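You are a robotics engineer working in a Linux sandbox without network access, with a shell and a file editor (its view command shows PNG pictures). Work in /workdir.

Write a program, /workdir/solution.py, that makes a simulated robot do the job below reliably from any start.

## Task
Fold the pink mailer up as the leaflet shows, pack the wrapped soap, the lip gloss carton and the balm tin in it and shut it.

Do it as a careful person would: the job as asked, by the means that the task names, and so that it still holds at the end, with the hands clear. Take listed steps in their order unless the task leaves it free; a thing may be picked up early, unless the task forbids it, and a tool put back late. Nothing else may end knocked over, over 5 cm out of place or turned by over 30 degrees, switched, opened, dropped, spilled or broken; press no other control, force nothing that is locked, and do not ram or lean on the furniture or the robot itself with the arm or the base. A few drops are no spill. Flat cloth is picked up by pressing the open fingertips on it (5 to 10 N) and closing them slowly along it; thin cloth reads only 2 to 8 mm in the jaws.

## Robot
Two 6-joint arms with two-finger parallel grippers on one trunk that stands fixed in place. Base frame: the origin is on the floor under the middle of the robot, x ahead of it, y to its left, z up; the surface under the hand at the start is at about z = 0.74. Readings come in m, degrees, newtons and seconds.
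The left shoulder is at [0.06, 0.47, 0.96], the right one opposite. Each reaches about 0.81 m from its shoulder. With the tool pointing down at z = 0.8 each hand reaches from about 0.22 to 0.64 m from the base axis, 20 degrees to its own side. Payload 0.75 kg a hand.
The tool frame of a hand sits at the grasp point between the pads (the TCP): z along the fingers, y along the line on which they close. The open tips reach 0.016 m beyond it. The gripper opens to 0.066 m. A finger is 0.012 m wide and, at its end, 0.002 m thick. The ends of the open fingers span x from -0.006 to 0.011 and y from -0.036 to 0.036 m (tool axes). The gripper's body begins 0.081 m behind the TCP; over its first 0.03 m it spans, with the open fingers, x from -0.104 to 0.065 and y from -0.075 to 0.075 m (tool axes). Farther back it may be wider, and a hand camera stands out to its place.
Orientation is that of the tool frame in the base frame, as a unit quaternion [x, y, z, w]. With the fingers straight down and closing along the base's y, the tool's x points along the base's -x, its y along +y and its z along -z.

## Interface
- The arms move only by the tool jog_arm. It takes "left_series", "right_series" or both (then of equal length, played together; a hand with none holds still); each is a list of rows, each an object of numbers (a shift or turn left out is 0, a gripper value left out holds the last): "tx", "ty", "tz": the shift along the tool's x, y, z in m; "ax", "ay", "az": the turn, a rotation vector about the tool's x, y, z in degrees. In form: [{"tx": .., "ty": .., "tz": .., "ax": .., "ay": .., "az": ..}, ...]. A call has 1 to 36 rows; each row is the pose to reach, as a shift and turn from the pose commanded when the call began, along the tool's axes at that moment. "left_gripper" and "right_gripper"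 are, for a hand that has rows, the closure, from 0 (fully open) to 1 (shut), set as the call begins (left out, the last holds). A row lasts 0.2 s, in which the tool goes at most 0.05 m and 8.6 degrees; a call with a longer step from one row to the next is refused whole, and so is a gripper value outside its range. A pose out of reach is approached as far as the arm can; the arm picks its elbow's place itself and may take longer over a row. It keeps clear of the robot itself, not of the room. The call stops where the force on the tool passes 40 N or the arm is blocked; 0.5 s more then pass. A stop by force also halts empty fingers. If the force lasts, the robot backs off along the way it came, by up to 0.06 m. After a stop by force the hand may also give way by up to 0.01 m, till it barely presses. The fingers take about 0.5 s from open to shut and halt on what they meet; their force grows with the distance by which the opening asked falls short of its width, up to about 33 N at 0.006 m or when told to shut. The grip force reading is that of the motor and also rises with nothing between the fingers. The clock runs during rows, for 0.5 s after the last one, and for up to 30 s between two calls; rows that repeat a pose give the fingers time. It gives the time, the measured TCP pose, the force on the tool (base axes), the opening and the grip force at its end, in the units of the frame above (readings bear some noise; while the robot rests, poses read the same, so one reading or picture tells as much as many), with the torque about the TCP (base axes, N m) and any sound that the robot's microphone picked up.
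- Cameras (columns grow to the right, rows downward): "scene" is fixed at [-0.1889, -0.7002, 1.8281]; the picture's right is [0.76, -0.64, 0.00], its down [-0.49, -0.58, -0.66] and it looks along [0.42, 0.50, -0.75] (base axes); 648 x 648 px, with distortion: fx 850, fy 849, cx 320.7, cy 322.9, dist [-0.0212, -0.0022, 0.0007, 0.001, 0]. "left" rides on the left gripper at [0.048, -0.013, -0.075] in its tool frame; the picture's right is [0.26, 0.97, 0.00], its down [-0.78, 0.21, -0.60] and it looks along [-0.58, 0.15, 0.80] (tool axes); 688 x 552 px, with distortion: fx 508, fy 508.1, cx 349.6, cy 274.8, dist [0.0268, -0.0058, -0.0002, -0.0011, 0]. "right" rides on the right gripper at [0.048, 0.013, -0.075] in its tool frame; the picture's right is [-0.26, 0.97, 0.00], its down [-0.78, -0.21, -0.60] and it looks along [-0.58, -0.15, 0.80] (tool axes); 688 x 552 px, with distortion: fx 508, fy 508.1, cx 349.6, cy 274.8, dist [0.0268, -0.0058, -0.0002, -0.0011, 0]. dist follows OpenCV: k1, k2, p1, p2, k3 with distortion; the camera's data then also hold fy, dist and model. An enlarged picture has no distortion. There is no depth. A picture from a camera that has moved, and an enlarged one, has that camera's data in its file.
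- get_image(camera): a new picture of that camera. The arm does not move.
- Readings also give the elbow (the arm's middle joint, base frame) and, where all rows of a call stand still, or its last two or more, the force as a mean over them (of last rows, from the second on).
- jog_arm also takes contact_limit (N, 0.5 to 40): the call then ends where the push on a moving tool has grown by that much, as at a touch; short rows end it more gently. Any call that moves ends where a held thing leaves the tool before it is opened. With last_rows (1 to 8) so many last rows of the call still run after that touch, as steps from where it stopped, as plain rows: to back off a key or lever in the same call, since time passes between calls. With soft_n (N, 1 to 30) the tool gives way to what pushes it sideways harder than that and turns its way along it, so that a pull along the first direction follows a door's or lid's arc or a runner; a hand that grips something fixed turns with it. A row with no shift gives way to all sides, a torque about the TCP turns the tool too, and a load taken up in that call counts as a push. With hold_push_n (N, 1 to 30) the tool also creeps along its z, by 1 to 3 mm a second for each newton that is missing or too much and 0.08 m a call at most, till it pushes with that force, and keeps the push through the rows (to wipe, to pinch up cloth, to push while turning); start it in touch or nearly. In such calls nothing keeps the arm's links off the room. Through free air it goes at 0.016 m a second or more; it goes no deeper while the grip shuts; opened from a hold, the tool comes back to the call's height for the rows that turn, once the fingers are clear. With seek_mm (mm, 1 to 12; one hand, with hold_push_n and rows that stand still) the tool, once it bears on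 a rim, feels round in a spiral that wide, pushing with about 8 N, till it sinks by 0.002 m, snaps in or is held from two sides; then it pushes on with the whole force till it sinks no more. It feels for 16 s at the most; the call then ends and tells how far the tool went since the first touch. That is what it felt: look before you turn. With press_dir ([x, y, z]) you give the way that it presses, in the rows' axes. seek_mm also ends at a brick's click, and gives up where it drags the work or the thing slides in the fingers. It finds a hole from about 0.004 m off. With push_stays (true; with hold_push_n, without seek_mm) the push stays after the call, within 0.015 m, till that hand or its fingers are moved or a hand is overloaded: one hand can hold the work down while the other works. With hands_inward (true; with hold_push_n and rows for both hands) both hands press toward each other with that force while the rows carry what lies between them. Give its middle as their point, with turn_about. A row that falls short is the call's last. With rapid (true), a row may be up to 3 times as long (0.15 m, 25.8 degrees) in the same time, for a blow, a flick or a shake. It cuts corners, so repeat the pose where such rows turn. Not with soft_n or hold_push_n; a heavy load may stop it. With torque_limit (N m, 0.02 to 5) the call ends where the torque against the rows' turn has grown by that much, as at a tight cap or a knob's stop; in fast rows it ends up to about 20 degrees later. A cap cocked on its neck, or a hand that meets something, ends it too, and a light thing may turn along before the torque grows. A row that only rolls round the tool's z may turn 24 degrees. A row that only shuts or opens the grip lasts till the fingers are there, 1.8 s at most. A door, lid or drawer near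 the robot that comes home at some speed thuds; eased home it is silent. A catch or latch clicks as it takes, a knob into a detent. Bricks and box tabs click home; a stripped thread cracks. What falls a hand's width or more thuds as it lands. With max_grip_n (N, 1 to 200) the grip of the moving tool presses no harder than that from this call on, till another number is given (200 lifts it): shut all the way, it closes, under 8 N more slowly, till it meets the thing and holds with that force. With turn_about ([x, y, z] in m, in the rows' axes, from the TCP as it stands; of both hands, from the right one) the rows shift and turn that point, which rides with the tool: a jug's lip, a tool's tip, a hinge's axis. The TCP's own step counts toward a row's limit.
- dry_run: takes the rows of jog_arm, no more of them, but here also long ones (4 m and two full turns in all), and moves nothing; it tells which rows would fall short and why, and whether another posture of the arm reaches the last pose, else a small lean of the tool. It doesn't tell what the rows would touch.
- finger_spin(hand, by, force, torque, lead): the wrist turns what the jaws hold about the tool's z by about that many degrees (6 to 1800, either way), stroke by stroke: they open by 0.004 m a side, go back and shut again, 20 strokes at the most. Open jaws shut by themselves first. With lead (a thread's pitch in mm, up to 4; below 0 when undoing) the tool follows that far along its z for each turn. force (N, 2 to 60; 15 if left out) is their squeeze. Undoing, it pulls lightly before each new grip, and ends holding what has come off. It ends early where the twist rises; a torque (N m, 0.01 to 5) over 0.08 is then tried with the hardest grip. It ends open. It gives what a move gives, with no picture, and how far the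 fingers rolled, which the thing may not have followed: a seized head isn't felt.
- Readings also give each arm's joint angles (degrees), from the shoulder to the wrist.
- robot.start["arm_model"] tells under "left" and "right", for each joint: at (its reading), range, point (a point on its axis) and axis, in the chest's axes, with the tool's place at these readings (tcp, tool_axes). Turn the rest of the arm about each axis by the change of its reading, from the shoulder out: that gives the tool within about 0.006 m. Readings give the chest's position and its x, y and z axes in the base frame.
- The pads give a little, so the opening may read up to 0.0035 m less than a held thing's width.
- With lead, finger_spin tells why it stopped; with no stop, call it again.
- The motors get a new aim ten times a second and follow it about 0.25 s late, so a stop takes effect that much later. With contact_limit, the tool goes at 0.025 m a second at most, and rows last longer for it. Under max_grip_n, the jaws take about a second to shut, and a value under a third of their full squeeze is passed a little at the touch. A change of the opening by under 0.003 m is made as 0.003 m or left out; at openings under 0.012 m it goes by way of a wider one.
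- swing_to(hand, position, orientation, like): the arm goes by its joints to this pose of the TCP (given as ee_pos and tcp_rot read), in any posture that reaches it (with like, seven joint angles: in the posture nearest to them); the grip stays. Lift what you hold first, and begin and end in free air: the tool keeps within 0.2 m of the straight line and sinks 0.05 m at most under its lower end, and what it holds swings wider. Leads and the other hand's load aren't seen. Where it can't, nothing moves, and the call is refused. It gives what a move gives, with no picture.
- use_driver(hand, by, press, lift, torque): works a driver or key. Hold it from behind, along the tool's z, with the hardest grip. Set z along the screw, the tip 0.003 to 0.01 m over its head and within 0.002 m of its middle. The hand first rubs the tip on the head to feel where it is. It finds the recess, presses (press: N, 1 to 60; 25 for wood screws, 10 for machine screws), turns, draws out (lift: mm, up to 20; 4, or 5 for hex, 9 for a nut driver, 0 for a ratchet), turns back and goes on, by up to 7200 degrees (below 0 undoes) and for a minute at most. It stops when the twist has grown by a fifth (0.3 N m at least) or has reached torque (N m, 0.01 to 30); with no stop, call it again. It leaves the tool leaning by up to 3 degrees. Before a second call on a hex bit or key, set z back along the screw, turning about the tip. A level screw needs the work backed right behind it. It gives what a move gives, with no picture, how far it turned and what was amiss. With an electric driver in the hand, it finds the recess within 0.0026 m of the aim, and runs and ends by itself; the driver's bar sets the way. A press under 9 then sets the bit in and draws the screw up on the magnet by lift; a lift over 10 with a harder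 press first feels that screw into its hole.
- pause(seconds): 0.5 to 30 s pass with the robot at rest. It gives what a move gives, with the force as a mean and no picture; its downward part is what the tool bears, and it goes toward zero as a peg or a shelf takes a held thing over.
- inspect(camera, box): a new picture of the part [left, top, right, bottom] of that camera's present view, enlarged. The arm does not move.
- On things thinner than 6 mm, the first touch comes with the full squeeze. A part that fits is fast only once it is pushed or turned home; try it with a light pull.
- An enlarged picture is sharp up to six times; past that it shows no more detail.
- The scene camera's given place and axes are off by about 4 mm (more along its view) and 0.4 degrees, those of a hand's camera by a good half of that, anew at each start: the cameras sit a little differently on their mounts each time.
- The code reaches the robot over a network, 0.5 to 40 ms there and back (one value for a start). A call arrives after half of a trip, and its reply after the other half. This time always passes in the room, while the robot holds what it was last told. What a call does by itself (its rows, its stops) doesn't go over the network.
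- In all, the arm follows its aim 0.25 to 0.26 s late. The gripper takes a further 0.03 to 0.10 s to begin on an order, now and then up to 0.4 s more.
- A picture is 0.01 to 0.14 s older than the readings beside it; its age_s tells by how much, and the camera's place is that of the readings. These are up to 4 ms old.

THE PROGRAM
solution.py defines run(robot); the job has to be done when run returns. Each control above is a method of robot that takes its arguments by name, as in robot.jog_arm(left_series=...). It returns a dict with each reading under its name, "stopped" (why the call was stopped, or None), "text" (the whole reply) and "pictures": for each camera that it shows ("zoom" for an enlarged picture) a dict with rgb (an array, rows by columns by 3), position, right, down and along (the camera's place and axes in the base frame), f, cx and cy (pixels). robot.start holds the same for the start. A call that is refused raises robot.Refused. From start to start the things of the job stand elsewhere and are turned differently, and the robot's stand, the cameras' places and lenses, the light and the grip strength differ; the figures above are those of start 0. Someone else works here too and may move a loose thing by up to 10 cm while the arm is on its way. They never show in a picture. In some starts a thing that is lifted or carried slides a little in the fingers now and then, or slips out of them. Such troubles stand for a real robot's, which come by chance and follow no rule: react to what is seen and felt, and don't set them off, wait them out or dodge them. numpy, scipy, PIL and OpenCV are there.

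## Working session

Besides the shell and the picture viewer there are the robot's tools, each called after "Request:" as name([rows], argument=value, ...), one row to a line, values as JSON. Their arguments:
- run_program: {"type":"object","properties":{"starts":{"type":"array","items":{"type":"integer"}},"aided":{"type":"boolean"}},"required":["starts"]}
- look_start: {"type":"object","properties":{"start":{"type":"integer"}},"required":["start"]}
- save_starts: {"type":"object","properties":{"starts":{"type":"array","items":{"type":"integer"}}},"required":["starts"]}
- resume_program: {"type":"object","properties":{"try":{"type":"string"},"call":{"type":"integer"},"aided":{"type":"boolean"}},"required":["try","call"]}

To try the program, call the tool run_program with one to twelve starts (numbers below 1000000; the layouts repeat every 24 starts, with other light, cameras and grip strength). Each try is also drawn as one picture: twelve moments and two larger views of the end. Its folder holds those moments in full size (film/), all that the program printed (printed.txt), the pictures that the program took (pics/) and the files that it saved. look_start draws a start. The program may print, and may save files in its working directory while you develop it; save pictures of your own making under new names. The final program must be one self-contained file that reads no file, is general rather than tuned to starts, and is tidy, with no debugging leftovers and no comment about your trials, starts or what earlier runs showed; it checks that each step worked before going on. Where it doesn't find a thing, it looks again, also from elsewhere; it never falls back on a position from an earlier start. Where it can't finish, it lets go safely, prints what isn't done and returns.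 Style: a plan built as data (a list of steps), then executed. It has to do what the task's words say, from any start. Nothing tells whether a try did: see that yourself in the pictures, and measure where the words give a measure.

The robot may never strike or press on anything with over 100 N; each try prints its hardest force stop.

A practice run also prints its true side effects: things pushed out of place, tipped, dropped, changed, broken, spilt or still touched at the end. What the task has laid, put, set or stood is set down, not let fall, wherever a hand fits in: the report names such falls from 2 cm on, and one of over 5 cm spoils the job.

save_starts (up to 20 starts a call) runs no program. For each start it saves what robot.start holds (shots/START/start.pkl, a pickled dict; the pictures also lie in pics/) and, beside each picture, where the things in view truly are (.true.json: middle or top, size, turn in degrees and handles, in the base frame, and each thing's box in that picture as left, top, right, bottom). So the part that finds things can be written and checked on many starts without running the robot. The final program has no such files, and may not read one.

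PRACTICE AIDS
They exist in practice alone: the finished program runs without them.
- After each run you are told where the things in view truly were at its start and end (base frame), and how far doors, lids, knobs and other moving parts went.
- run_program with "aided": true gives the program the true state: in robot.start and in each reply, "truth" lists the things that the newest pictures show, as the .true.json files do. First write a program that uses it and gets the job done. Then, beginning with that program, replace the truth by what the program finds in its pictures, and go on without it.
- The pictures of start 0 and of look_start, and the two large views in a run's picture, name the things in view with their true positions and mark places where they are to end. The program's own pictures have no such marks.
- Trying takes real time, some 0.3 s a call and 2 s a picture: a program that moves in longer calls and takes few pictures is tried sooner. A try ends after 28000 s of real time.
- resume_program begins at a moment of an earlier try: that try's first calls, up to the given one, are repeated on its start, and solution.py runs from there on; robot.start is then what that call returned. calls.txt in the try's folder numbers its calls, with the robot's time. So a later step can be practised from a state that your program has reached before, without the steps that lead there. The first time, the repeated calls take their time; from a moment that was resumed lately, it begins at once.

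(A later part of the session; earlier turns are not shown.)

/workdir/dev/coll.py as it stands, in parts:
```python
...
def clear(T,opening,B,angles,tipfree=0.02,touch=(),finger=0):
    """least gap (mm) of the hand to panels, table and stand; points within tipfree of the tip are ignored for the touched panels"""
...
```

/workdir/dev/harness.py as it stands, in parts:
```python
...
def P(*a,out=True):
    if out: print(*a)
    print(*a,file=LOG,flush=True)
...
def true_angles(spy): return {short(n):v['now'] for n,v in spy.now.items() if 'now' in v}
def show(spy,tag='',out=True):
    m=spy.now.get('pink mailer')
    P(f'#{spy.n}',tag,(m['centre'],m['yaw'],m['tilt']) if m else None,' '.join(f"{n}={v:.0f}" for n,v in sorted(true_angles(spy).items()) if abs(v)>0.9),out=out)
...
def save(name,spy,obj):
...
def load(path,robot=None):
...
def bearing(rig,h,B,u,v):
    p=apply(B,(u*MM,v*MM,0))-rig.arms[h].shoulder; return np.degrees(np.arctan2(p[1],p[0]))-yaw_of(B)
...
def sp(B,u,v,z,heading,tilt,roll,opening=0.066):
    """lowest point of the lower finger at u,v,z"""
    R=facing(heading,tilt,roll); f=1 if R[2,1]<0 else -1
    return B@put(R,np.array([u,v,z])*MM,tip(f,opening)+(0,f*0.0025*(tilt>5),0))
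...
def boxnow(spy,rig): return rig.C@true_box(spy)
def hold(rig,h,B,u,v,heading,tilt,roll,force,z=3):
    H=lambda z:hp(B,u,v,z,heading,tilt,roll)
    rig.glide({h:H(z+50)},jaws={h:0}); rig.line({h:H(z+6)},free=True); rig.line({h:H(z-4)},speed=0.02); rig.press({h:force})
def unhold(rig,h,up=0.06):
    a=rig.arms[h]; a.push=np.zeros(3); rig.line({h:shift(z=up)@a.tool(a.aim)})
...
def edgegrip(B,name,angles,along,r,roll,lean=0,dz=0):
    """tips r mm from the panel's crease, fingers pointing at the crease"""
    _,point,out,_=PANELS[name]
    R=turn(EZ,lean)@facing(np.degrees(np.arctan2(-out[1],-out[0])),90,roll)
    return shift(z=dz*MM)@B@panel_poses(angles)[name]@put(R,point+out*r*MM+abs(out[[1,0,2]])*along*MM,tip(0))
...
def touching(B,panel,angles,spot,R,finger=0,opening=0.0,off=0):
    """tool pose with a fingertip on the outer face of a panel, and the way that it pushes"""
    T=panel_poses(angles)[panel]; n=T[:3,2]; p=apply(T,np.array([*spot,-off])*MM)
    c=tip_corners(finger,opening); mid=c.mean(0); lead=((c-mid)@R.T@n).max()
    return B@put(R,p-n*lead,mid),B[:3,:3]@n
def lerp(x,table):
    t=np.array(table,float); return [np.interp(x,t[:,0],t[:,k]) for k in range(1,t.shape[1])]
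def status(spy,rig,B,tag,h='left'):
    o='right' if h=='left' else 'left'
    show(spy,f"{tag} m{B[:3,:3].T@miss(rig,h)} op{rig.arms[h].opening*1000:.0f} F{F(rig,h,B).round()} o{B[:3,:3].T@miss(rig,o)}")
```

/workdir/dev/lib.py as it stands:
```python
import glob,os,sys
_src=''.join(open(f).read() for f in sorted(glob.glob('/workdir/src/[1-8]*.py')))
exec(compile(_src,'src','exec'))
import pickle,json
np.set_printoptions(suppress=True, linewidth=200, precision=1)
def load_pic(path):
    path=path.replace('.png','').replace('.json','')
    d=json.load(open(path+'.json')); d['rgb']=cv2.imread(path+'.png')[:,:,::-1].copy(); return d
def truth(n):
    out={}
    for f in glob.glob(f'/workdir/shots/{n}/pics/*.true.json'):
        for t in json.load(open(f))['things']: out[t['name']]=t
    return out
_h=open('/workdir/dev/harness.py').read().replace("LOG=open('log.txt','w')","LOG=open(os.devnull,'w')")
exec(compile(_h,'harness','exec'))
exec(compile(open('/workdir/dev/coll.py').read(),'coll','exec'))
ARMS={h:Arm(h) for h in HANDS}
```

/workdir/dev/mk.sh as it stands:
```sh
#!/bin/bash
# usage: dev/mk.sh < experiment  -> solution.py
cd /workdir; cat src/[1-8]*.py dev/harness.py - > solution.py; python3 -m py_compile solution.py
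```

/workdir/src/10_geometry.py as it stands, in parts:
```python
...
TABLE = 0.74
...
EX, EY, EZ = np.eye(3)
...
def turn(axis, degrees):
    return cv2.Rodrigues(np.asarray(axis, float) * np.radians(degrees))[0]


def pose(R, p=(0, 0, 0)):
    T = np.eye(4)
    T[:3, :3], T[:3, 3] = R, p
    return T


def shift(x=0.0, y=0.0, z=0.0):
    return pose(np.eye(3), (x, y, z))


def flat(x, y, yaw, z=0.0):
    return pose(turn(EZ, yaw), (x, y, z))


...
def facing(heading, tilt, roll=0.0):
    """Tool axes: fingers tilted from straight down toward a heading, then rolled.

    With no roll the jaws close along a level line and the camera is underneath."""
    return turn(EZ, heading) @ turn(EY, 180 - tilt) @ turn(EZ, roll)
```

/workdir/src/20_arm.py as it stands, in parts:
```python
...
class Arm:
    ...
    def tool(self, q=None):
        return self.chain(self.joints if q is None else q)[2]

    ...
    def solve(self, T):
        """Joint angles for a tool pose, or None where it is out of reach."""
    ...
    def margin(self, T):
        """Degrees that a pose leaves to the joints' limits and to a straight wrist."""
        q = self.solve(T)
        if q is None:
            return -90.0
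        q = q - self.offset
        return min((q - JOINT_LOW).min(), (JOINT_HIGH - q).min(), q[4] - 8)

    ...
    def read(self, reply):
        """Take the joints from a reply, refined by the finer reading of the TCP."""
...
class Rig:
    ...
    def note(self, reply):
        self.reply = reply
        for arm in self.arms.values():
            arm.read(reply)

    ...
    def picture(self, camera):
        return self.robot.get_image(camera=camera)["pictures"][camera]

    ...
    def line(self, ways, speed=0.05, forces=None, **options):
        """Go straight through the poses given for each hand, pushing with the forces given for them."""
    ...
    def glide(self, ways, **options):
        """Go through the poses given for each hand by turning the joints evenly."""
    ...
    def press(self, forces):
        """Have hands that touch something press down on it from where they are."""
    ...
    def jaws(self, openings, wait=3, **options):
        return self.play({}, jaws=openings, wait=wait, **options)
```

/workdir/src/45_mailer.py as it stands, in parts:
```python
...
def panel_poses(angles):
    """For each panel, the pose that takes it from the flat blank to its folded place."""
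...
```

View /workdir/runs/029_start9/film.png

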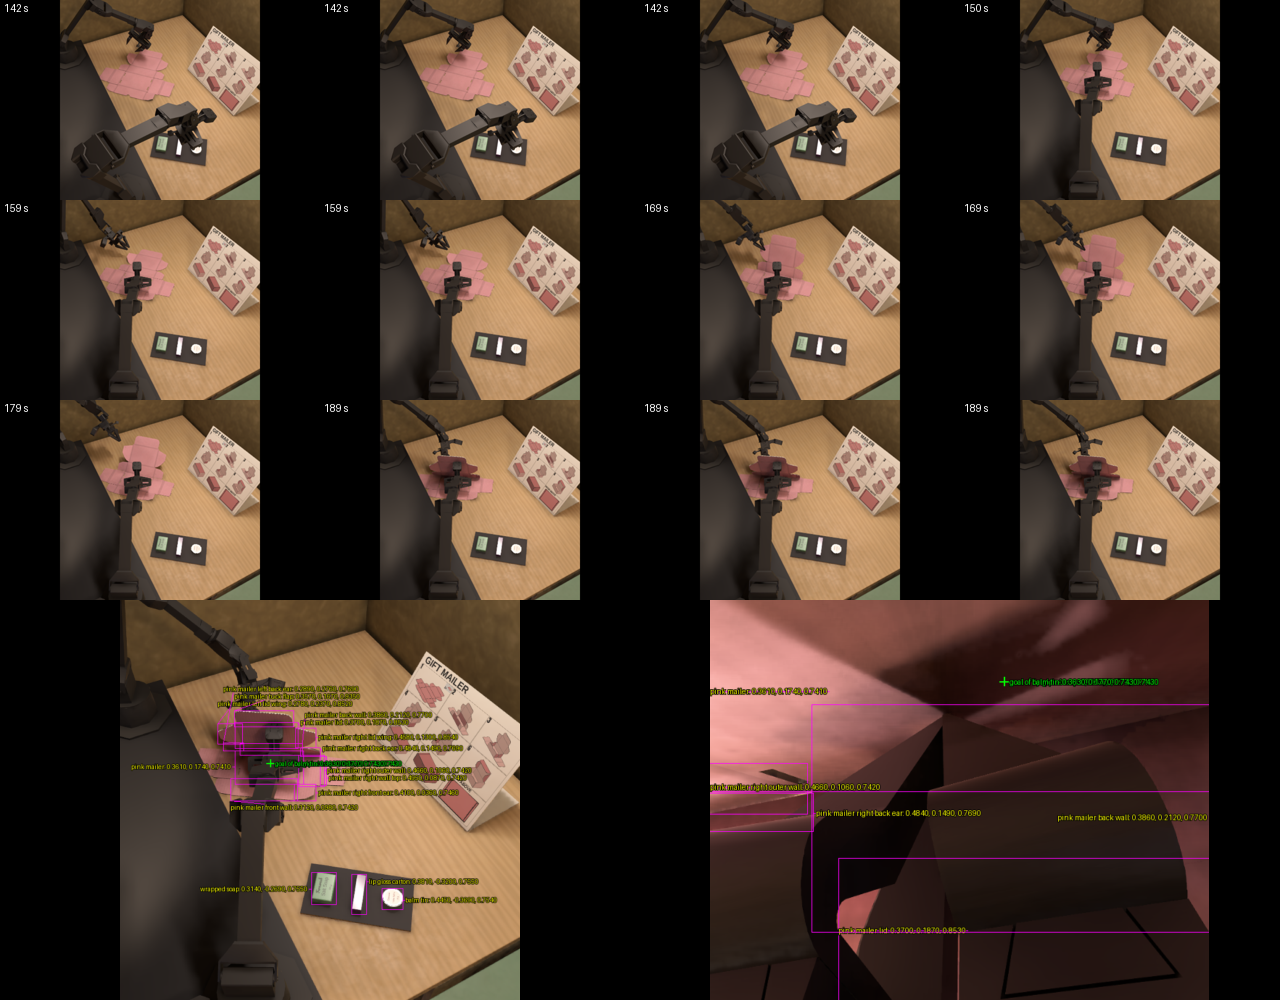

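```bash
cd /workdir; dev/mk.sh <<'E'
def run(robot):
    spy,rig=load('027_start9/ck_wing.pkl',robot); B=boxnow(spy,rig); h='left'; L=rig.arms[h]
    st=lambda t:status(spy,rig,B,t)
    hold(rig,'right',B,25,-10,bearing(rig,'right',B,25,-10),47,0,22)
    W='left lid wing'; roll=-90
    S=lambda u,z,op=0.03:sp(B,u,194,z,0,52,roll,op)
    rig.glide({h:S(-150,60)},jaws={h:0.03}); rig.line({h:S(-150,3)},free=True); rig.line({h:S(-114,4)})
    def G(t):
        w,lean=lerp(t,[(0,38,0),(15,34,-25),(35,25,-55),(60,15,-72),(120,10,-72)]); return edgegrip(B,W,{W:w,'back wall':t},194,30,roll,lean)
    N=lambda t:3*B[:3,:3]@panel_poses({'back wall':t})['lid'][:3,2]
    rig.line({h:G(0)},jaws={h:0},wait=2)
    for a,b in ((0,50),(50,105)):
        ts=np.linspace(a,b,9)[1:]; rig.line({h:[G(t) for t in ts]},forces={h:[N(t) for t in ts]},speed=0.08); st(b)
    ts=(90,75,62,52); rig.line({h:[G(t) for t in ts]},forces={h:[0*EZ for t in ts]},speed=0.1); rig.jaws({h:0.03})
    rig.line({h:G(52)@shift(z=-0.07)}); unhold(rig,'right'); st('out')
    A0=true_angles(spy); B=boxnow(spy,rig)
    hold(rig,'right',B,135,-25,bearing(rig,'right',B,135,-25)+15,45,0,24); save('half',spy,rig)
    def K(t,off=0):
        hd,tilt,u,v=lerp(t,[(45,-58,88,-40,195),(90,-58,65,15,175),(120,-58,40,25,170),(150,-58,10,15,160),(180,-58,0,0,135)])
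        return touching(B,'lid',{'back wall':t,'lid':4},(u,v),facing(hd,tilt,-90),off=off)
    t0=A0['bw']; P([round(L.margin(K(t)[0])) for t in range(45,181,15)])
    rig.glide({h:[K(t0,20)[0]@shift(z=-0.12),K(t0,15)[0]]},jaws={h:0}); st('behind')
    def go(a,b,f=4):
        ks=[K(t) for t in np.linspace(a,b,5)[1:]]; rig.line({h:[k[0] for k in ks]},forces={h:[k[1]*f for k in ks]},speed=0.08); st(b)
    go(t0,90); go(90,135)
    R=rig.arms['right']; R.push=np.zeros(3); rig.line({'right':[shift(z=0.02)@R.tool(R.aim),shift(0.05,-0.15,0.1)@R.tool(R.aim)]},speed=0.12); st('free')
    go(135,160); go(160,174); save('b174',spy,rig); rig.press({h:10}); st('p10'); rig.press({h:18}); st('p18')
    go(174,130); go(130,90,0); go(90,70,0); save('bdone',spy,rig)
E
```

```text
(no output)
```

Request:
resume_program(try="027_start9", call=77, aided=true)

```text
start 9: the program ran to its end; ended at 208 s after 29 calls; force stops 0; side effects: none; picture: runs/030_start9/film.png
truly, at the start (base frame, m): pink mailer middle [0.357, 0.155, 0.741], turned -78.0 degrees; wrapped soap middle [0.314, -0.269, 0.755], turned 53.0 degrees; pink mailer inside top [0.361, 0.156, 0.743], turned -78.0 degrees; lip gloss carton middle [0.381, -0.32, 0.755], turned 53.0 degrees; balm tin middle [0.445, -0.369, 0.754], turned 53.0 degrees; project board middle [0.381, -0.32, 0.743], turned 53.0 degrees; pink mailer right front ear middle [0.294, 0.023, 0.741], turned to -0.0 degrees (shut 90.0, open 0.0); pink mailer front wall middle [0.269, 0.136, 0.741], turned to 0.0 degrees (shut 90.0, open 0.0); pink mailer right outer wall middle [0.384, 0.033, 0.741], turned to -0.0 degrees (shut 90.0, open 0.0); pink mailer right wall top middle [0.391, -0.001, 0.741], turned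 to 0.0 degrees (shut 90.0, open 0.0); pink mailer right inner wall middle [0.398, -0.034, 0.741], turned to 0.0 degrees (shut 90.0, open 0.0); pink mailer right back ear middle [0.469, 0.061, 0.741], turned to 0.0 degrees (shut 90.0, open 0.0); pink mailer back wall middle [0.446, 0.174, 0.741], turned to -0.0 degrees (shut 90.0, open 0.0); pink mailer left front ear middle [0.245, 0.25, 0.741], turned to -0.0 degrees (shut 90.0, open 0.0); pink mailer left outer wall middle [0.331, 0.277, 0.741], turned to -0.0 degrees (shut 90.0, open 0.0); pink mailer left wall top middle [0.323, 0.312, 0.741], turned to 0.0 degrees (shut 90.0, open 0.0)
truly, at the end (base frame, m): pink mailer middle [0.367, 0.19, 0.741], turned -46.0 degrees; wrapped soap middle [0.314, -0.269, 0.755], turned 53.0 degrees; pink mailer inside top [0.37, 0.193, 0.743], turned -46.0 degrees; lip gloss carton middle [0.381, -0.32, 0.755], turned 53.0 degrees; balm tin middle [0.445, -0.369, 0.754], turned 53.0 degrees; pink mailer lid middle [0.394, 0.216, 0.856], turned to 27.1 degrees (shut 90.0, open 0.0); pink mailer back wall middle [0.411, 0.232, 0.773], turned to 88.2 degrees (shut 90.0, open 0.0); pink mailer left lid wing middle [0.317, 0.288, 0.855], turned to 13.7 degrees (shut 90.0, open 0.0); pink mailer tuck flap middle [0.368, 0.191, 0.934], turned to -1.2 degrees (shut 90.0, open 0.0); pink mailer right lid wing middle [0.467, 0.14, 0.857], turned to 0.0 degrees (shut 90.0, open 0.0); pink mailer left back ear middle [0.333, 0.318, 0.772], turned to -7.1 degrees (shut 90.0, open 0.0); pink mailer right back ear middle [0.493, 0.151, 0.772], turned to -7.1 degrees (shut 90.0, open 0.0); pink mailer right inner wall middle [0.502, 0.051, 0.742], turned to -0.0 degrees (shut 90.0, open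 0.0); pink mailer right wall top middle [0.478, 0.075, 0.742], turned to 0.2 degrees (shut 90.0, open 0.0); pink mailer left outer wall middle [0.281, 0.281, 0.742], turned to 0.1 degrees (shut 90.0, open 0.0); pink mailer right front ear middle [0.384, 0.045, 0.746], turned to 9.7 degrees (shut 90.0, open 0.0)
truly, parts that move: pink mailer right front ear turns from 90 (shut) to 0 (open) degrees: -0 at the start, -0 to 9.7 on the way, 9.7 at the end; pink mailer front wall turns from 90 (shut) to 0 (open) degrees: 0 at the start, 0 to 0.1 on the way, 0.1 at the end; pink mailer right outer wall turns from 90 (shut) to 0 (open) degrees: -0 at the start, -0 to 0.1 on the way, 0.1 at the end; pink mailer right wall top turns from 90 (shut) to 0 (open) degrees: 0 at the start, 0 to 0.2 on the way, 0.2 at the end; pink mailer right inner wall turns from 90 (shut) to 0 (open) degrees: 0 at the start, 0 to 0 on the way, -0 at the end; pink mailer right back ear turns from 90 (shut) to 0 (open) degrees: 0 at the start, -19.4 to 0 on the way, -7.1 at the end; pink mailer back wall turns from 90 (shut) to 0 (open) degrees: -0 at the start, -0 to 144.9 on the way, 88.2 at the end; pink mailer left front ear turns from 90 (shut) to 0 (open) degrees: -0 at the start, -0 to -0 on the way, 0 at the end
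#86 50 m[-0.4 -0.8 -2.5] op2 F[  8.  12. -10.] o[-2.  -0.7 -0.7] ([0.373, 0.185, 0.741], -45.0, 0) bw=48 l=2 llwi=19 rfe=10
#87 105 m[ 2.2 -0.2  0.9] op2 F[6. 3. 4.] o[-2.  -0.7 -0.7] ([0.372, 0.185, 0.741], -45.0, 0) bw=102 l=4 llwi=10 rfe=10
#91 out m[-0.  -0.1  0.3] op30 F[ 0.  0. -8.] o[-1.3 -3.5  1.1] ([0.372, 0.185, 0.741], -45.0, 0) bw=44 llwi=17 rfe=10
CK half 95
[14, 22, 29, 33, 39, 42, 37, 37, 35, 33]
#96 behind m[-0.3  0.7  1. ] op0 F[  7.  12. -11.] o[ 1.  1. -1.] ([0.371, 0.185, 0.742], -45.0, 0) bw=42 llwi=17 rfe=10
#97 90 m[-1.6 -4.3 -0.3] op0 F[ 7.  8. -9.] o[ 1.   0.9 -1. ] ([0.371, 0.185, 0.742], -45.0, 0) bw=92 l=3 llwi=17 rfe=10
#98 135 m[-0.4 -1.5 -0.8] op0 F[-11.  -0.   4.] o[ 1.   0.9 -1. ] ([0.371, 0.185, 0.742], -45.0, 0) bw=135 l=6 llwi=17 rfe=10
#99 free m[-0.  -2.8 -1.3] op0 F[-7. -1.  5.] o[-1.6 -1.4  0.1] ([0.37, 0.183, 0.741], -45.0, 0) bw=135 l=6 lbe=-1 llwi=17 rbe=-1 rfe=10
#100 160 m[ 1.8 -1.7  3.2] op0 F[-7.  0.  9.] o[-1.4 -2.   0.2] ([0.366, 0.188, 0.741], -45.0, 0) bw=140 l=54 lbe=-6 llwi=17 rbe=-6 rfe=10
#101 174 m[10.9 -7.1 20.6] op0 F[-15.  -4.  30.] o[-1.3 -2.3  0.4] ([0.37, 0.188, 0.741], -45.0, 0) bw=144 l=53 lbe=-13 llwi=10 rbe=-13 rfe=10 tuf=-12
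CK b174 101
#102 p10 m[ 6.  -5.3  0.4] op0 F[ 3. -3.  9.] o[-1.3 -2.4  0.7] ([0.368, 0.194, 0.741], -45.0, 0) bw=144 l=50 lbe=-18 llwi=12 rbe=-18 rfe=10 tuf=-7
#103 p18 m[ 5.4 -5.2 -0.2] op0 F[ 8. -3. 14.] o[-1.  -2.5  1.1] ([0.368, 0.195, 0.741], -45.0, 0) bw=145 l=50 lbe=-19 llwi=12 rbe=-19 rfe=10 tuf=-6
#104 130 m[-2.1 -3.9 -2.1] op0 F[11.  3. -6.] o[-0.9 -2.7  1.7] ([0.368, 0.192, 0.742], -46.0, 0) bw=120 l=32 lbe=-7 llwi=14 rbe=-7 rfe=10 tuf=-1
#105 90 m[-0.4  0.3  0.7] op0 F[-9. -7.  4.] o[-1.  -2.9  2. ] ([0.367, 0.19, 0.741], -46.0, 0) bw=88 l=27 lbe=-7 llwi=14 rbe=-7 tuf=-1
#106 70 m[ 0.  -0.3  0.4] op0 F[-7. -9.  4.] o[-1.  -2.9  2.2] ([0.367, 0.19, 0.741], -46.0, 0) bw=88 l=27 lbe=-7 llwi=14 rbe=-7 rfe=10 tuf=-1
CK bdone 106
```

```bash
cd /workdir; dev/mk.sh <<'E'
def run(robot):
    spy,rig=load('030_start9/ck_bdone.pkl',robot); h='left'; L=rig.arms[h]
    rig.picture('scene'); B=boxnow(spy,rig)
    st=lambda t:show(spy,t)
    rig.note(spy.pause(seconds=20)); rig.picture('scene'); st('wait')
    # push the lid back from the front with the left finger
    def K(t,lid=27): return touching(B,'lid',{'back wall':t,'lid':lid},(0,225),facing(45,45,-90),off=-9)[0]
    rig.glide({h:[shift(z=0.2)@L.tool(),shift(z=0.15)@K(115),K(115)]})
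    hold(rig,'right',B,135,-25,bearing(rig,'right',B,135,-25)+15,45,0,24)
    for t in (84,76,68,58):
        rig.line({h:K(t)}); st(t); rig.line({h:K(105)},speed=0.03); st('  free')
E
python3 - <<'E'
import cv2,glob
f=sorted(glob.glob('/workdir/runs/030_start9/film/*'));print(f)
E
```

```text
['/workdir/runs/030_start9/film/00_142s.png', '/workdir/runs/030_start9/film/01_142s.png', '/workdir/runs/030_start9/film/02_142s.png', '/workdir/runs/030_start9/film/03_150s.png', '/workdir/runs/030_start9/film/04_159s.png', '/workdir/runs/030_start9/film/05_168s.png', '/workdir/runs/030_start9/film/06_168s.png', '/workdir/runs/030_start9/film/07_178s.png', '/workdir/runs/030_start9/film/08_188s.png', '/workdir/runs/030_start9/film/09_199s.png', '/workdir/runs/030_start9/film/10_199s.png', '/workdir/runs/030_start9/film/11_208s.png']
```

Request:
resume_program(try="030_start9", call=106, aided=true)

```text
start 9: the program ran to its end; ended at 276 s after 19 calls; force stops 0; side effects: gift right side is still touched; picture: runs/031_start9/film.png
truly, at the start (base frame, m): pink mailer middle [0.357, 0.155, 0.741], turned -78.0 degrees; wrapped soap middle [0.314, -0.269, 0.755], turned 53.0 degrees; pink mailer inside top [0.361, 0.156, 0.743], turned -78.0 degrees; lip gloss carton middle [0.381, -0.32, 0.755], turned 53.0 degrees; balm tin middle [0.445, -0.369, 0.754], turned 53.0 degrees; project board middle [0.381, -0.32, 0.743], turned 53.0 degrees; pink mailer right front ear middle [0.294, 0.023, 0.741], turned to -0.0 degrees (shut 90.0, open 0.0); pink mailer front wall middle [0.269, 0.136, 0.741], turned to 0.0 degrees (shut 90.0, open 0.0); pink mailer right outer wall middle [0.384, 0.033, 0.741], turned to -0.0 degrees (shut 90.0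, open 0.0); pink mailer right wall top middle [0.391, -0.001, 0.741], turned to 0.0 degrees (shut 90.0, open 0.0); pink mailer right inner wall middle [0.398, -0.034, 0.741], turned to 0.0 degrees (shut 90.0, open 0.0); pink mailer right back ear middle [0.469, 0.061, 0.741], turned to 0.0 degrees (shut 90.0, open 0.0); pink mailer back wall middle [0.446, 0.174, 0.741], turned to -0.0 degrees (shut 90.0, open 0.0); pink mailer left front ear middle [0.245, 0.25, 0.741], turned to -0.0 degrees (shut 90.0, open 0.0); pink mailer left outer wall middle [0.331, 0.277, 0.741], turned to -0.0 degrees (shut 90.0, open 0.0); pink mailer left wall top middle [0.323, 0.312, 0.741], turned to 0.0 degrees (shut 90.0, open 0.0)
truly, at the end (base frame, m): pink mailer middle [0.368, 0.191, 0.742], turned -46.0 degrees; wrapped soap middle [0.314, -0.269, 0.755], turned 53.0 degrees; pink mailer inside top [0.371, 0.193, 0.743], turned -46.0 degrees; lip gloss carton middle [0.381, -0.32, 0.755], turned 53.0 degrees; balm tin middle [0.445, -0.369, 0.754], turned 53.0 degrees; pink mailer right outer wall middle [0.455, 0.101, 0.741], turned to -0.0 degrees (shut 90.0, open 0.0); pink mailer right wall top middle [0.48, 0.077, 0.741], turned to 0.2 degrees (shut 90.0, open 0.0); pink mailer right front ear middle [0.385, 0.045, 0.746], turned to 9.7 degrees (shut 90.0, open 0.0); pink mailer right inner wall middle [0.504, 0.052, 0.742], turned to -0.0 degrees (shut 90.0, open 0.0); pink mailer right back ear middle [0.503, 0.16, 0.767], turned to -7.1 degrees (shut 90.0, open 0.0); pink mailer lid middle [0.432, 0.253, 0.856], turned to 22.1 degrees (shut 90.0, open 0.0); pink mailer tuck flap middle [0.436, 0.257, 0.941], turned to -0.7 degrees (shut 90.0, open 0.0); pink mailer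 front wall middle [0.303, 0.127, 0.742], turned to 0.1 degrees (shut 90.0, open 0.0); pink mailer left lid wing middle [0.355, 0.324, 0.857], turned to 13.7 degrees (shut 90.0, open 0.0); pink mailer right lid wing middle [0.506, 0.178, 0.856], turned to 0.0 degrees (shut 90.0, open 0.0); pink mailer back wall middle [0.42, 0.242, 0.77], turned to 64.4 degrees (shut 90.0, open 0.0)
truly, parts that move: pink mailer right front ear turns from 90 (shut) to 0 (open) degrees: -0 at the start, -0 to 9.7 on the way, 9.7 at the end; pink mailer front wall turns from 90 (shut) to 0 (open) degrees: 0 at the start, 0 to 0.1 on the way, 0.1 at the end; pink mailer right outer wall turns from 90 (shut) to 0 (open) degrees: -0 at the start, -0 to 0.1 on the way, -0 at the end; pink mailer right wall top turns from 90 (shut) to 0 (open) degrees: 0 at the start, 0 to 0.2 on the way, 0.2 at the end; pink mailer right inner wall turns from 90 (shut) to 0 (open) degrees: 0 at the start, 0 to 0 on the way, -0 at the end; pink mailer right back ear turns from 90 (shut) to 0 (open) degrees: 0 at the start, -19.4 to 0 on the way, -7.1 at the end; pink mailer back wall turns from 90 (shut) to 0 (open) degrees: -0 at the start, -0 to 144.9 on the way, 64.4 at the end; pink mailer left front ear turns from 90 (shut) to 0 (open) degrees: -0 at the start, -0 to -0 on the way, 0 at the end
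#109 wait ([0.367, 0.19, 0.741], -46.0, 0) bw=88 l=27 lbe=-7 llwi=14 rbe=-7 rfe=10 tuf=-1
NOTE 111 ['left hand out of reach, approached as far as the arm can: row 2 (row 2: joint 6 at its end (1 is at the shoulder); short by 0.005 m and 2.0 degrees)']
NOTE 117 ['left hand out of reach, approached as far as the arm can: row 2 (row 2: joint 6 at its end (1 is at the shoulder); short by 0.011 m and 1.0 degrees)']
#118 84 ([0.368, 0.191, 0.742], -46.0, 0) bw=88 l=27 llwi=14 rbe=-7 rfe=10
#119   free ([0.368, 0.191, 0.742], -46.0, 0) bw=88 l=27 llwi=14 rbe=-7 rfe=10
#120 76 ([0.368, 0.191, 0.742], -46.0, 0) bw=76 l=24 llwi=14 rbe=-7 rfe=10
#121   free ([0.368, 0.191, 0.742], -46.0, 0) bw=75 l=24 llwi=14 rbe=-7 rfe=10
#122 68 ([0.368, 0.191, 0.742], -46.0, 0) bw=70 l=23 llwi=14 rbe=-7 rfe=10
#123   free ([0.368, 0.191, 0.742], -46.0, 0) bw=70 l=23 llwi=14 rbe=-7 rfe=10
#124 58 ([0.368, 0.191, 0.742], -46.0, 0) bw=62 l=22 llwi=14 rbe=-7 rfe=10
#125   free ([0.368, 0.191, 0.742], -46.0, 0) bw=64 l=22 llwi=14 rbe=-7 rfe=10
```

```bash
cd /workdir
cat >> dev/harness.py <<'E'
def rocked(B,a):
    """the mailer tipped back about its back crease"""
    p=np.array([0,0.0595,0]); R=turn(EX,-a); return B@pose(R,p-R@p)
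E
cat > /tmp/t.py <<'E'
exec(open('/workdir/dev/lib.py').read())
L=ARMS['left'];R=ARMS['right']
W='front wall'
for B in (flat(.37,.19,-45,TABLE),flat(.38,.24,-95,TABLE)):
 for roll in (90,-90):
    print(roll)
    for lean in (-30,-15,0,15):
        o=[]
        for rock,th in ((50,0),(0,45),(0,70),(0,90),(0,115),(0,135),(0,147)):
            A={W:th,'back wall':48}; T=edgegrip(rocked(B,rock),W,A,-35,28,roll,lean); c=clear(T,0.003,rocked(B,rock),A,tipfree=0.06,touch=(W,)); q=L.solve(T)
            o.append(f"{L.margin(T):3.0f} {c[0]:3.0f} {c[1][:9] if c[0]<6 else '':9s}")
        print('  ',f'{lean:3d}:','|'.join(o))
E
time python3 /tmp/t.py
```

```text
90
   -30:  41   7          | 32 -23 cam/stand| 20  -5 rail/stan| -3   7          | 20   7          | 35   3 rail/bw  | 27 -12 rail/tabl
   -15:  49  18          | 30 -19 cam/stand| 27   9          | 13  18          | 25  18          | 34   3 rail/bw  | 26  -5 rail/tabl
     0:  43  27          | 25  -6 cam/stand| 38  26          | 35  26          | 38  22          | 29   3 rail/bw  | 22  -1 rail/tabl
    15:  34  17          | 18   8          | 30  17          | 33  17          | 30  17          | 22   3 rail/bw  | 15  -6 rail/tabl
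-90
   -30:  41   4 c1/fw    | 32 -42 block/sta| 20 -19 block/sta| -2  -3 block/sta| 20   4 c1/fw    | 35   3 rail/bw  | 27 -14 rail/tabl
   -15:  35  17          | 31 -29 block/sta| 27  -6 block/sta| -7  16          | 25  17          | 34   3 rail/bw  | 26  -6 rail/tabl
     0:  23  26          | 26 -14 block/sta| 17  23          |-12  26          | 16  22          | 30   3 rail/bw  | 22  -1 rail/tabl
    15:  16  18          | 19   3 block/sta|  8  18          |-14  18          |  7  18          | 23   3 rail/bw  | 16  -5 rail/tabl
90
   -30:  14   7          | -3  -1 rail/stan| -6   7          | 27   7          | 36   7          | 23   3 rail/bw  | 14 -12 rail/tabl
   -15:   3  18          |  8  -7 rail/stan| -8  18          | 22  18          | 37  18          | 22   3 rail/bw  | 13  -5 rail/tabl
     0:  20  27          | 20  -8 rail/stan|  9  23          | 28  26          | 35  22          | 20   3 rail/bw  | 10  -1 rail/tabl
    15:  38  17          | 31  -8 rail/stan| 28  17          | 41  17          | 31  17          | 16   3 rail/bw  |  7  -6 rail/tabl
-90
   -30:  18   4 c-1/fw   | -1   1 rail/stan| 19   4 c-1/fw   | 27   4 c1/fw    | 36   4 c1/fw    | 23   3 rail/bw  | 14 -14 rail/tabl
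   -15:   3  17          |  6  -6 rail/stan| -3  17          | 22  17          | 37  17          | 22   3 rail/bw  | 13  -6 rail/tabl
     0:   7  26          | 19  -8 rail/stan|-16  24          | 28  26          | 35  22          | 20   3 rail/bw  | 10  -1 rail/tabl
    15:  -0  18          | 30  -8 rail/stan|-17  18          | 22  18          | 31  18          | 17   3 rail/bw  |  7  -5 rail/tabl
real	0m1.521s
user	0m1.366s
sys	0m0.129s
```

```bash
cd /workdir; dev/mk.sh <<'E'
def run(robot):
    spy,rig=load('027_start9/ck_wing.pkl',robot); B=boxnow(spy,rig); h='left'; L=rig.arms[h]
    st=lambda t:status(spy,rig,B,t)
    hold(rig,'right',B,25,-10,bearing(rig,'right',B,25,-10),47,0,22)
    W='left lid wing'; roll=-90
    S=lambda u,z,op=0.03:sp(B,u,194,z,0,52,roll,op)
    rig.glide({h:S(-150,60)},jaws={h:0.03}); rig.line({h:S(-150,3)},free=True); rig.line({h:S(-114,4)})
    def G(t):
        w,lean=lerp(t,[(0,38,0),(15,34,-25),(35,25,-55),(60,15,-72),(120,10,-72)]); return edgegrip(B,W,{W:w,'back wall':t},194,30,roll,lean)
    N=lambda t:3*B[:3,:3]@panel_poses({'back wall':t})['lid'][:3,2]
    rig.line({h:G(0)},jaws={h:0},wait=2)
    ts=np.linspace(0,105,17)[1:]; rig.line({h:[G(t) for t in ts]},forces={h:[N(t) for t in ts]},speed=0.08); st(105)
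    ts=(90,75,60); rig.line({h:[G(t) for t in ts]},forces={h:[0*EZ for t in ts]},speed=0.1); st(60)
    R=rig.arms['right']; R.push=np.zeros(3); rig.line({'right':[shift(z=0.03)@R.tool(R.aim),shift(0.0,-0.2,0.15)@R.tool(R.aim)]},speed=0.15)
    rig.line({h:[G(t) for t in (50,42,35,25,15,8,2)]},speed=0.08); st('rocked')
    rig.jaws({h:0.03}); rig.line({h:G(2)@shift(z=-0.06)}); rig.picture('scene'); st('out'); save('rocked',spy,rig)
    a=true_angles(spy)['bw']; W='front wall'; roll=90
    E=lambda rock,th,r=30:edgegrip(rocked(B,rock),W,{W:th},25,r,roll,5)
    rig.glide({h:[shift(z=0.2)@L.tool(),shift(z=0.05)@E(a,0,110),E(a,0,90)]},jaws={h:0.066}); rig.line({h:E(a,0)}); st('on'); rig.jaws({h:0}); st('grip')
    rig.line({h:[E(a*(1-s),60*s) for s in np.linspace(0,1,7)[1:]]},forces={h:[-3*EZ]*6},speed=0.08); st(60)
    for a,b in ((60,100),(100,130),(130,143)):
        rig.line({h:[E(0,t) for t in np.linspace(a,b,5)[1:]]},speed=0.06); st(b)
    save('f143',spy,rig)
    rig.line({h:[E(0,t) for t in (130,115,100,92)]},forces={h:[0*EZ]*4},speed=0.06); st(92); rig.jaws({h:0.05}); st('open'); rig.line({h:E(0,92,100)}); st('off'); save('fdone',spy,rig)
E
```

```text
(no output)
```

Request:
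resume_program(try="027_start9", call=77, aided=true)

```text
start 9: the program ran to its end; ended at 206 s after 26 calls; force stops 0; side effects: none; picture: runs/032_start9/film.png
truly, at the start (base frame, m): pink mailer middle [0.357, 0.155, 0.741], turned -78.0 degrees; wrapped soap middle [0.314, -0.269, 0.755], turned 53.0 degrees; pink mailer inside top [0.361, 0.156, 0.743], turned -78.0 degrees; lip gloss carton middle [0.381, -0.32, 0.755], turned 53.0 degrees; balm tin middle [0.445, -0.369, 0.754], turned 53.0 degrees; project board middle [0.381, -0.32, 0.743], turned 53.0 degrees; pink mailer right front ear middle [0.294, 0.023, 0.741], turned to -0.0 degrees (shut 90.0, open 0.0); pink mailer front wall middle [0.269, 0.136, 0.741], turned to 0.0 degrees (shut 90.0, open 0.0); pink mailer right outer wall middle [0.384, 0.033, 0.741], turned to -0.0 degrees (shut 90.0, open 0.0); pink mailer right wall top middle [0.391, -0.001, 0.741], turned to 0.0 degrees (shut 90.0, open 0.0); pink mailer right inner wall middle [0.398, -0.034, 0.741], turned to 0.0 degrees (shut 90.0, open 0.0); pink mailer right back ear middle [0.469, 0.061, 0.741], turned to 0.0 degrees (shut 90.0, open 0.0); pink mailer back wall middle [0.446, 0.174, 0.741], turned to -0.0 degrees (shut 90.0, open 0.0); pink mailer left front ear middle [0.245, 0.25, 0.741], turned to -0.0 degrees (shut 90.0, open 0.0); pink mailer left outer wall middle [0.331, 0.277, 0.741], turned to -0.0 degrees (shut 90.0, open 0.0); pink mailer left wall top middle [0.323, 0.312, 0.741], turned to 0.0 degrees (shut 90.0, open 0.0)
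truly, at the end (base frame, m): pink mailer middle [0.55, 0.246, 0.742], turned -17.0 degrees; wrapped soap middle [0.314, -0.269, 0.755], turned 53.0 degrees; pink mailer inside top [0.551, 0.25, 0.743], turned -17.0 degrees; lip gloss carton middle [0.381, -0.32, 0.755], turned 53.0 degrees; balm tin middle [0.445, -0.369, 0.754], turned 53.0 degrees; pink mailer left front ear middle [0.413, 0.195, 0.743], turned to 1.3 degrees (shut 90.0, open 0.0); pink mailer front wall middle [0.524, 0.16, 0.742], turned to 0.0 degrees (shut 90.0, open 0.0); pink mailer left wall top middle [0.398, 0.293, 0.742], turned to 0.1 degrees (shut 90.0, open 0.0); pink mailer left outer wall middle [0.431, 0.283, 0.742], turned to 0.5 degrees (shut 90.0, open 0.0); pink mailer left inner wall middle [0.365, 0.303, 0.743], turned to -0.0 degrees (shut 90.0, open 0.0); pink mailer left back ear middle [0.464, 0.359, 0.761], turned to 0.2 degrees (shut 90.0, open 0.0); pink mailer right front ear middle [0.635, 0.126, 0.746], turned to 9.7 degrees (shut 90.0, open 0.0); pink mailer back wall middle [0.575, 0.326, 0.762], turned to 39.4 degrees (shut 90.0, open 0.0); project board middle [0.381, -0.32, 0.743], turned 53.0 degrees; pink mailer left lid wing middle [0.494, 0.416, 0.826], turned to 18.7 degrees (shut 90.0, open 0.0); pink mailer right outer wall middle [0.67, 0.209, 0.742], turned to 1.1 degrees (shut 90.0, open 0.0)
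truly, parts that move: pink mailer right front ear turns from 90 (shut) to 0 (open) degrees: -0 at the start, -0 to 9.7 on the way, 9.7 at the end; pink mailer front wall turns from 90 (shut) to 0 (open) degrees: 0 at the start, 0 to 0 on the way, 0 at the end; pink mailer right outer wall turns from 90 (shut) to 0 (open) degrees: -0 at the start, -0 to 1.2 on the way, 1.1 at the end; pink mailer right wall top turns from 90 (shut) to 0 (open) degrees: 0 at the start, 0 to 0.1 on the way, 0.1 at the end; pink mailer right inner wall turns from 90 (shut) to 0 (open) degrees: 0 at the start, 0 to 0 on the way, -0 at the end; pink mailer right back ear turns from 90 (shut) to 0 (open) degrees: 0 at the start, 0 to 0 on the way, 0 at the end; pink mailer back wall turns from 90 (shut) to 0 (open) degrees: -0 at the start, -0 to 103 on the way, 39.4 at the end; pink mailer left front ear turns from 90 (shut) to 0 (open) degrees: -0 at the start, -0 to 1.4 on the way, 1.3 at the end
#86 105 m[ 2.6 -1.4  0.5] op2 F[8. 3. 4.] o[-2.3 -0.5 -0.5] ([0.372, 0.184, 0.741], -45.0, 0) bw=103 l=3 llwi=10 rfe=10
#87 60 m[-1.3 -1.9 -1.4] op2 F[-7. -9. -0.] o[-2.4 -0.6 -0.5] ([0.372, 0.184, 0.741], -45.0, 0) bw=59 l=2 llwi=14 rfe=10
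#89 rocked m[1.8 1.4 4.6] op4 F[-1.  4. 10.] o[ 0.3 -2.3 -0.6] ([0.505, 0.199, 0.78], -12.0, 40) bw=40 l=16 llwi=26 low=1
#92 out m[ 0.7 -0.3 -0.3] op30 F[  4.   7. -11.] o[ 0.5 -2.7 -0.2] ([0.505, 0.2, 0.78], -12.0, 40) bw=39 l=3 llwi=19 rfe=10
CK rocked 92
#95 on m[-0.1 -1.9  0.3] op66 F[ 3. -3.  5.] o[ 3.1 -4.4 -0.2] ([0.505, 0.199, 0.78], -12.0, 40) bw=39 l=3 llwi=19 rfe=10
#96 grip m[-0.5 -0.2 -1. ] op0 F[ 1. -1.  3.] o[ 2.8 -4.3  0.3] ([0.505, 0.199, 0.78], -12.0, 40) bw=39 l=3 llwi=19 rfe=10
#97 60 m[ 1.  -0.9  1. ] op0 F[ 5. -2.  3.] o[ 2.8 -4.1  0.9] ([0.505, 0.199, 0.78], -12.0, 40) bw=39 l=3 llwi=19 rfe=10
#98 100 m[-2.3 -0.8 -3.2] op0 F[-3. -1.  3.] o[ 2.7 -4.   1.7] ([0.52, 0.217, 0.776], -16.0, 35) bw=39 l=3 lfe=1 llwi=19 rfe=10 row=1
#99 130 m[-0.8  0.7 -2.4] op0 F[-14.  -5.   4.] o[ 2.6 -3.9  2.1] ([0.551, 0.248, 0.758], -17.0, 16) bw=38 lfe=1 llwi=19 rfe=10
#100 143 m[-0.8  0.3 -2.4] op0 F[-14.  -6.   6.] o[ 2.3 -3.7  2.2] ([0.55, 0.246, 0.742], -17.0, 0) bw=39 l=3 lfe=1 llwi=19 rfe=10 row=1
CK f143 100
#101 92 m[1.1 0.6 0.9] op0 F[ 0.  1. -7.] o[ 2.2 -3.5  2.7] ([0.55, 0.246, 0.742], -17.0, 0) bw=39 l=3 lfe=1 llwi=19 rfe=10 row=1
#102 open m[2.1 0.3 2.1] op50 F[ 3.  0. -6.] o[ 2.1 -3.5  3.1] ([0.55, 0.246, 0.742], -17.0, 0) bw=39 l=3 lfe=1 llwi=19 rfe=10 row=1
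#103 off m[ 0.8 -0.   0.1] op50 F[-1. -0. -8.] o[ 2.  -3.4  3.4] ([0.55, 0.246, 0.742], -17.0, 0) bw=39 l=3 lfe=1 llwi=19 rfe=10 row=1
CK fdone 103
```

```bash
cd /workdir; python3 - <<'E'
s=open('solution.py').read(); s=s[s.index('def run(robot)'):]
s=s.replace("""ts=(90,75,60); rig.line({h:[G(t) for t in ts]},forces={h:[0*EZ for t in ts]},speed=0.1); st(60)""",
"""G2=lambda t,w,lean:edgegrip(B,W,{W:w,'back wall':t},194,30,roll,lean)
    rig.line({h:[G(90),G(75),G(62),G2(55,18,-55),G2(50,20,-40),G2(48,20,-32)]},forces={h:[0*EZ]*6},speed=0.1); st(50)""")
s=s.replace("""rig.line({h:[G(t) for t in (50,42,35,25,15,8,2)]},speed=0.08); st('rocked')
    rig.jaws({h:0.03}); rig.line({h:G(2)@shift(z=-0.06)})""","""rig.line({h:[G2(t,20,-32) for t in (40,30,20,12)]},speed=0.08); st('rocked')
    rig.jaws({h:0.03}); rig.line({h:G2(12,20,-32)@shift(z=-0.06)})""")
open('/tmp/e.py','w').write(s)
E
dev/mk.sh </tmp/e.py
```

```text
(no output)
```

Request:
resume_program(try="027_start9", call=77, aided=true)

```text
start 9: the program crashed; ended at 179 s after 15 calls; force stops 0; side effects: none; picture: runs/033_start9/film.png
truly, at the start (base frame, m): pink mailer middle [0.357, 0.155, 0.741], turned -78.0 degrees; wrapped soap middle [0.314, -0.269, 0.755], turned 53.0 degrees; pink mailer inside top [0.361, 0.156, 0.743], turned -78.0 degrees; lip gloss carton middle [0.381, -0.32, 0.755], turned 53.0 degrees; balm tin middle [0.445, -0.369, 0.754], turned 53.0 degrees; project board middle [0.381, -0.32, 0.743], turned 53.0 degrees; pink mailer right front ear middle [0.294, 0.023, 0.741], turned to -0.0 degrees (shut 90.0, open 0.0); pink mailer front wall middle [0.269, 0.136, 0.741], turned to 0.0 degrees (shut 90.0, open 0.0); pink mailer right outer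 wall middle [0.384, 0.033, 0.741], turned to -0.0 degrees (shut 90.0, open 0.0); pink mailer right wall top middle [0.391, -0.001, 0.741], turned to 0.0 degrees (shut 90.0, open 0.0); pink mailer right inner wall middle [0.398, -0.034, 0.741], turned to 0.0 degrees (shut 90.0, open 0.0); pink mailer right back ear middle [0.469, 0.061, 0.741], turned to 0.0 degrees (shut 90.0, open 0.0); pink mailer back wall middle [0.446, 0.174, 0.741], turned to -0.0 degrees (shut 90.0, open 0.0); pink mailer left front ear middle [0.245, 0.25, 0.741], turned to -0.0 degrees (shut 90.0, open 0.0); pink mailer left outer wall middle [0.331, 0.277, 0.741], turned to -0.0 degrees (shut 90.0, open 0.0); pink mailer left wall top middle [0.323, 0.312, 0.741], turned to 0.0 degrees (shut 90.0, open 0.0)
truly, at the end (base frame, m): pink mailer middle [0.383, 0.196, 0.78], turned -45.0 degrees; wrapped soap middle [0.314, -0.269, 0.755], turned 53.0 degrees; pink mailer inside top [0.386, 0.199, 0.779], turned -45.0 degrees; lip gloss carton middle [0.381, -0.32, 0.755], turned 53.0 degrees; balm tin middle [0.445, -0.369, 0.754], turned 53.0 degrees; pink mailer left lid wing middle [0.428, 0.386, 0.75], turned to 18.9 degrees (shut 90.0, open 0.0); pink mailer right front ear middle [0.419, 0.068, 0.842], turned to 9.7 degrees (shut 90.0, open 0.0); pink mailer left back ear middle [0.355, 0.331, 0.742], turned to 0.2 degrees (shut 90.0, open 0.0); pink mailer tuck flap middle [0.561, 0.372, 0.742], turned to 0.1 degrees (shut 90.0, open 0.0); pink mailer lid middle [0.501, 0.312, 0.742], turned to -0.5 degrees (shut 90.0, open 0.0); pink mailer front wall middle [0.335, 0.148, 0.839], turned to 0.3 degrees (shut 90.0, open 0.0); pink mailer left wall top middle [0.271, 0.31, 0.78],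 turned to 0.1 degrees (shut 90.0, open 0.0); pink mailer right wall top middle [0.496, 0.082, 0.781], turned to 0.1 degrees (shut 90.0, open 0.0); pink mailer left inner wall middle [0.247, 0.334, 0.78], turned to -0.0 degrees (shut 90.0, open 0.0); pink mailer right inner wall middle [0.52, 0.058, 0.781], turned to -0.0 degrees (shut 90.0, open 0.0); pink mailer left outer wall middle [0.295, 0.285, 0.78], turned to 0.0 degrees (shut 90.0, open 0.0)
truly, parts that move: pink mailer right front ear turns from 90 (shut) to 0 (open) degrees: -0 at the start, -0 to 9.7 on the way, 9.7 at the end; pink mailer front wall turns from 90 (shut) to 0 (open) degrees: 0 at the start, 0 to 0.3 on the way, 0.3 at the end; pink mailer right outer wall turns from 90 (shut) to 0 (open) degrees: -0 at the start, -0 to -0 on the way, 0 at the end; pink mailer right wall top turns from 90 (shut) to 0 (open) degrees: 0 at the start, 0 to 0.1 on the way, 0.1 at the end; pink mailer right inner wall turns from 90 (shut) to 0 (open) degrees: 0 at the start, 0 to 0 on the way, -0 at the end; pink mailer right back ear turns from 90 (shut) to 0 (open) degrees: 0 at the start, 0 to 0 on the way, 0 at the end; pink mailer back wall turns from 90 (shut) to 0 (open) degrees: -0 at the start, -0 to 103.1 on the way, 40.7 at the end; pink mailer left front ear turns from 90 (shut) to 0 (open) degrees: -0 at the start, -0 to -0 on the way, 0 at the end
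#86 105 m[ 2.6 -0.8  0.6] op2 F[7. 5. 3.] o[-2.  -0.3 -0.7] ([0.372, 0.185, 0.741], -45.0, 0) bw=103 l=3 llwi=10 rfe=10
#87 50 m[ 1.7 -0.6  0.9] op2 F[5. 2. 6.] o[-2.1 -0.5 -0.7] ([0.373, 0.185, 0.741], -45.0, 0) bw=48 llwi=18 rfe=10
#89 rocked m[0.1 0.  0.2] op2 F[-3. -8.  8.] o[ 0.3 -2.7 -0.8] ([0.378, 0.189, 0.769], -45.0, 28) bw=41 llwi=19 rfe=10
#92 out m[ 0.  -0.2 -0. ] op30 F[-1. -3. -8.] o[ 0.6 -3.  -0.5] ([0.383, 0.196, 0.78], -45.0, 41) llwi=19 rfe=10
CK rocked 92
Traceback (most recent call last):
  File "solution.py", line 912, in run
    a=true_angles(spy)['bw']; W='front wall'; roll=90
      ~~~~~~~~~~~~~~~~^^^^^^
KeyError: 'bw'
```

```bash
cd /workdir; dev/mk.sh <<'E'
def run(robot):
    spy,rig=load('033_start9/ck_rocked.pkl',robot); B=rig.C@flat(0.3728,0.1848,-45,TABLE); h='left'; L=rig.arms[h]
    st=lambda t:status(spy,rig,B,t)
    a=41; W='front wall'; roll=90
    E=lambda rock,th,r=30:edgegrip(rocked(B,rock),W,{W:th},25,r,roll,5)
    rig.glide({h:[shift(z=0.2)@L.tool(),shift(z=0.05)@E(a,0,110),E(a,0,90)]},jaws={h:0.066}); rig.line({h:E(a,0)}); st('on'); rig.jaws({h:0}); st('grip')
    rig.line({h:[E(a*(1-s),a*s+20*s) for s in np.linspace(0,1,7)[1:]]},forces={h:[-3*EZ]*6},speed=0.08); st(60)
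    for a,b in ((61,100),(100,130),(130,143)):
        rig.line({h:[E(0,t) for t in np.linspace(a,b,5)[1:]]},speed=0.06); st(b)
    save('f143',spy,rig)
    rig.line({h:[E(0,t) for t in (130,115,100,92)]},forces={h:[0*EZ]*4},speed=0.06); st(92); rig.jaws({h:0.05}); st('open'); rig.line({h:E(0,92,100)}); st('off'); save('fdone',spy,rig)
E
```

```text
(no output)
```

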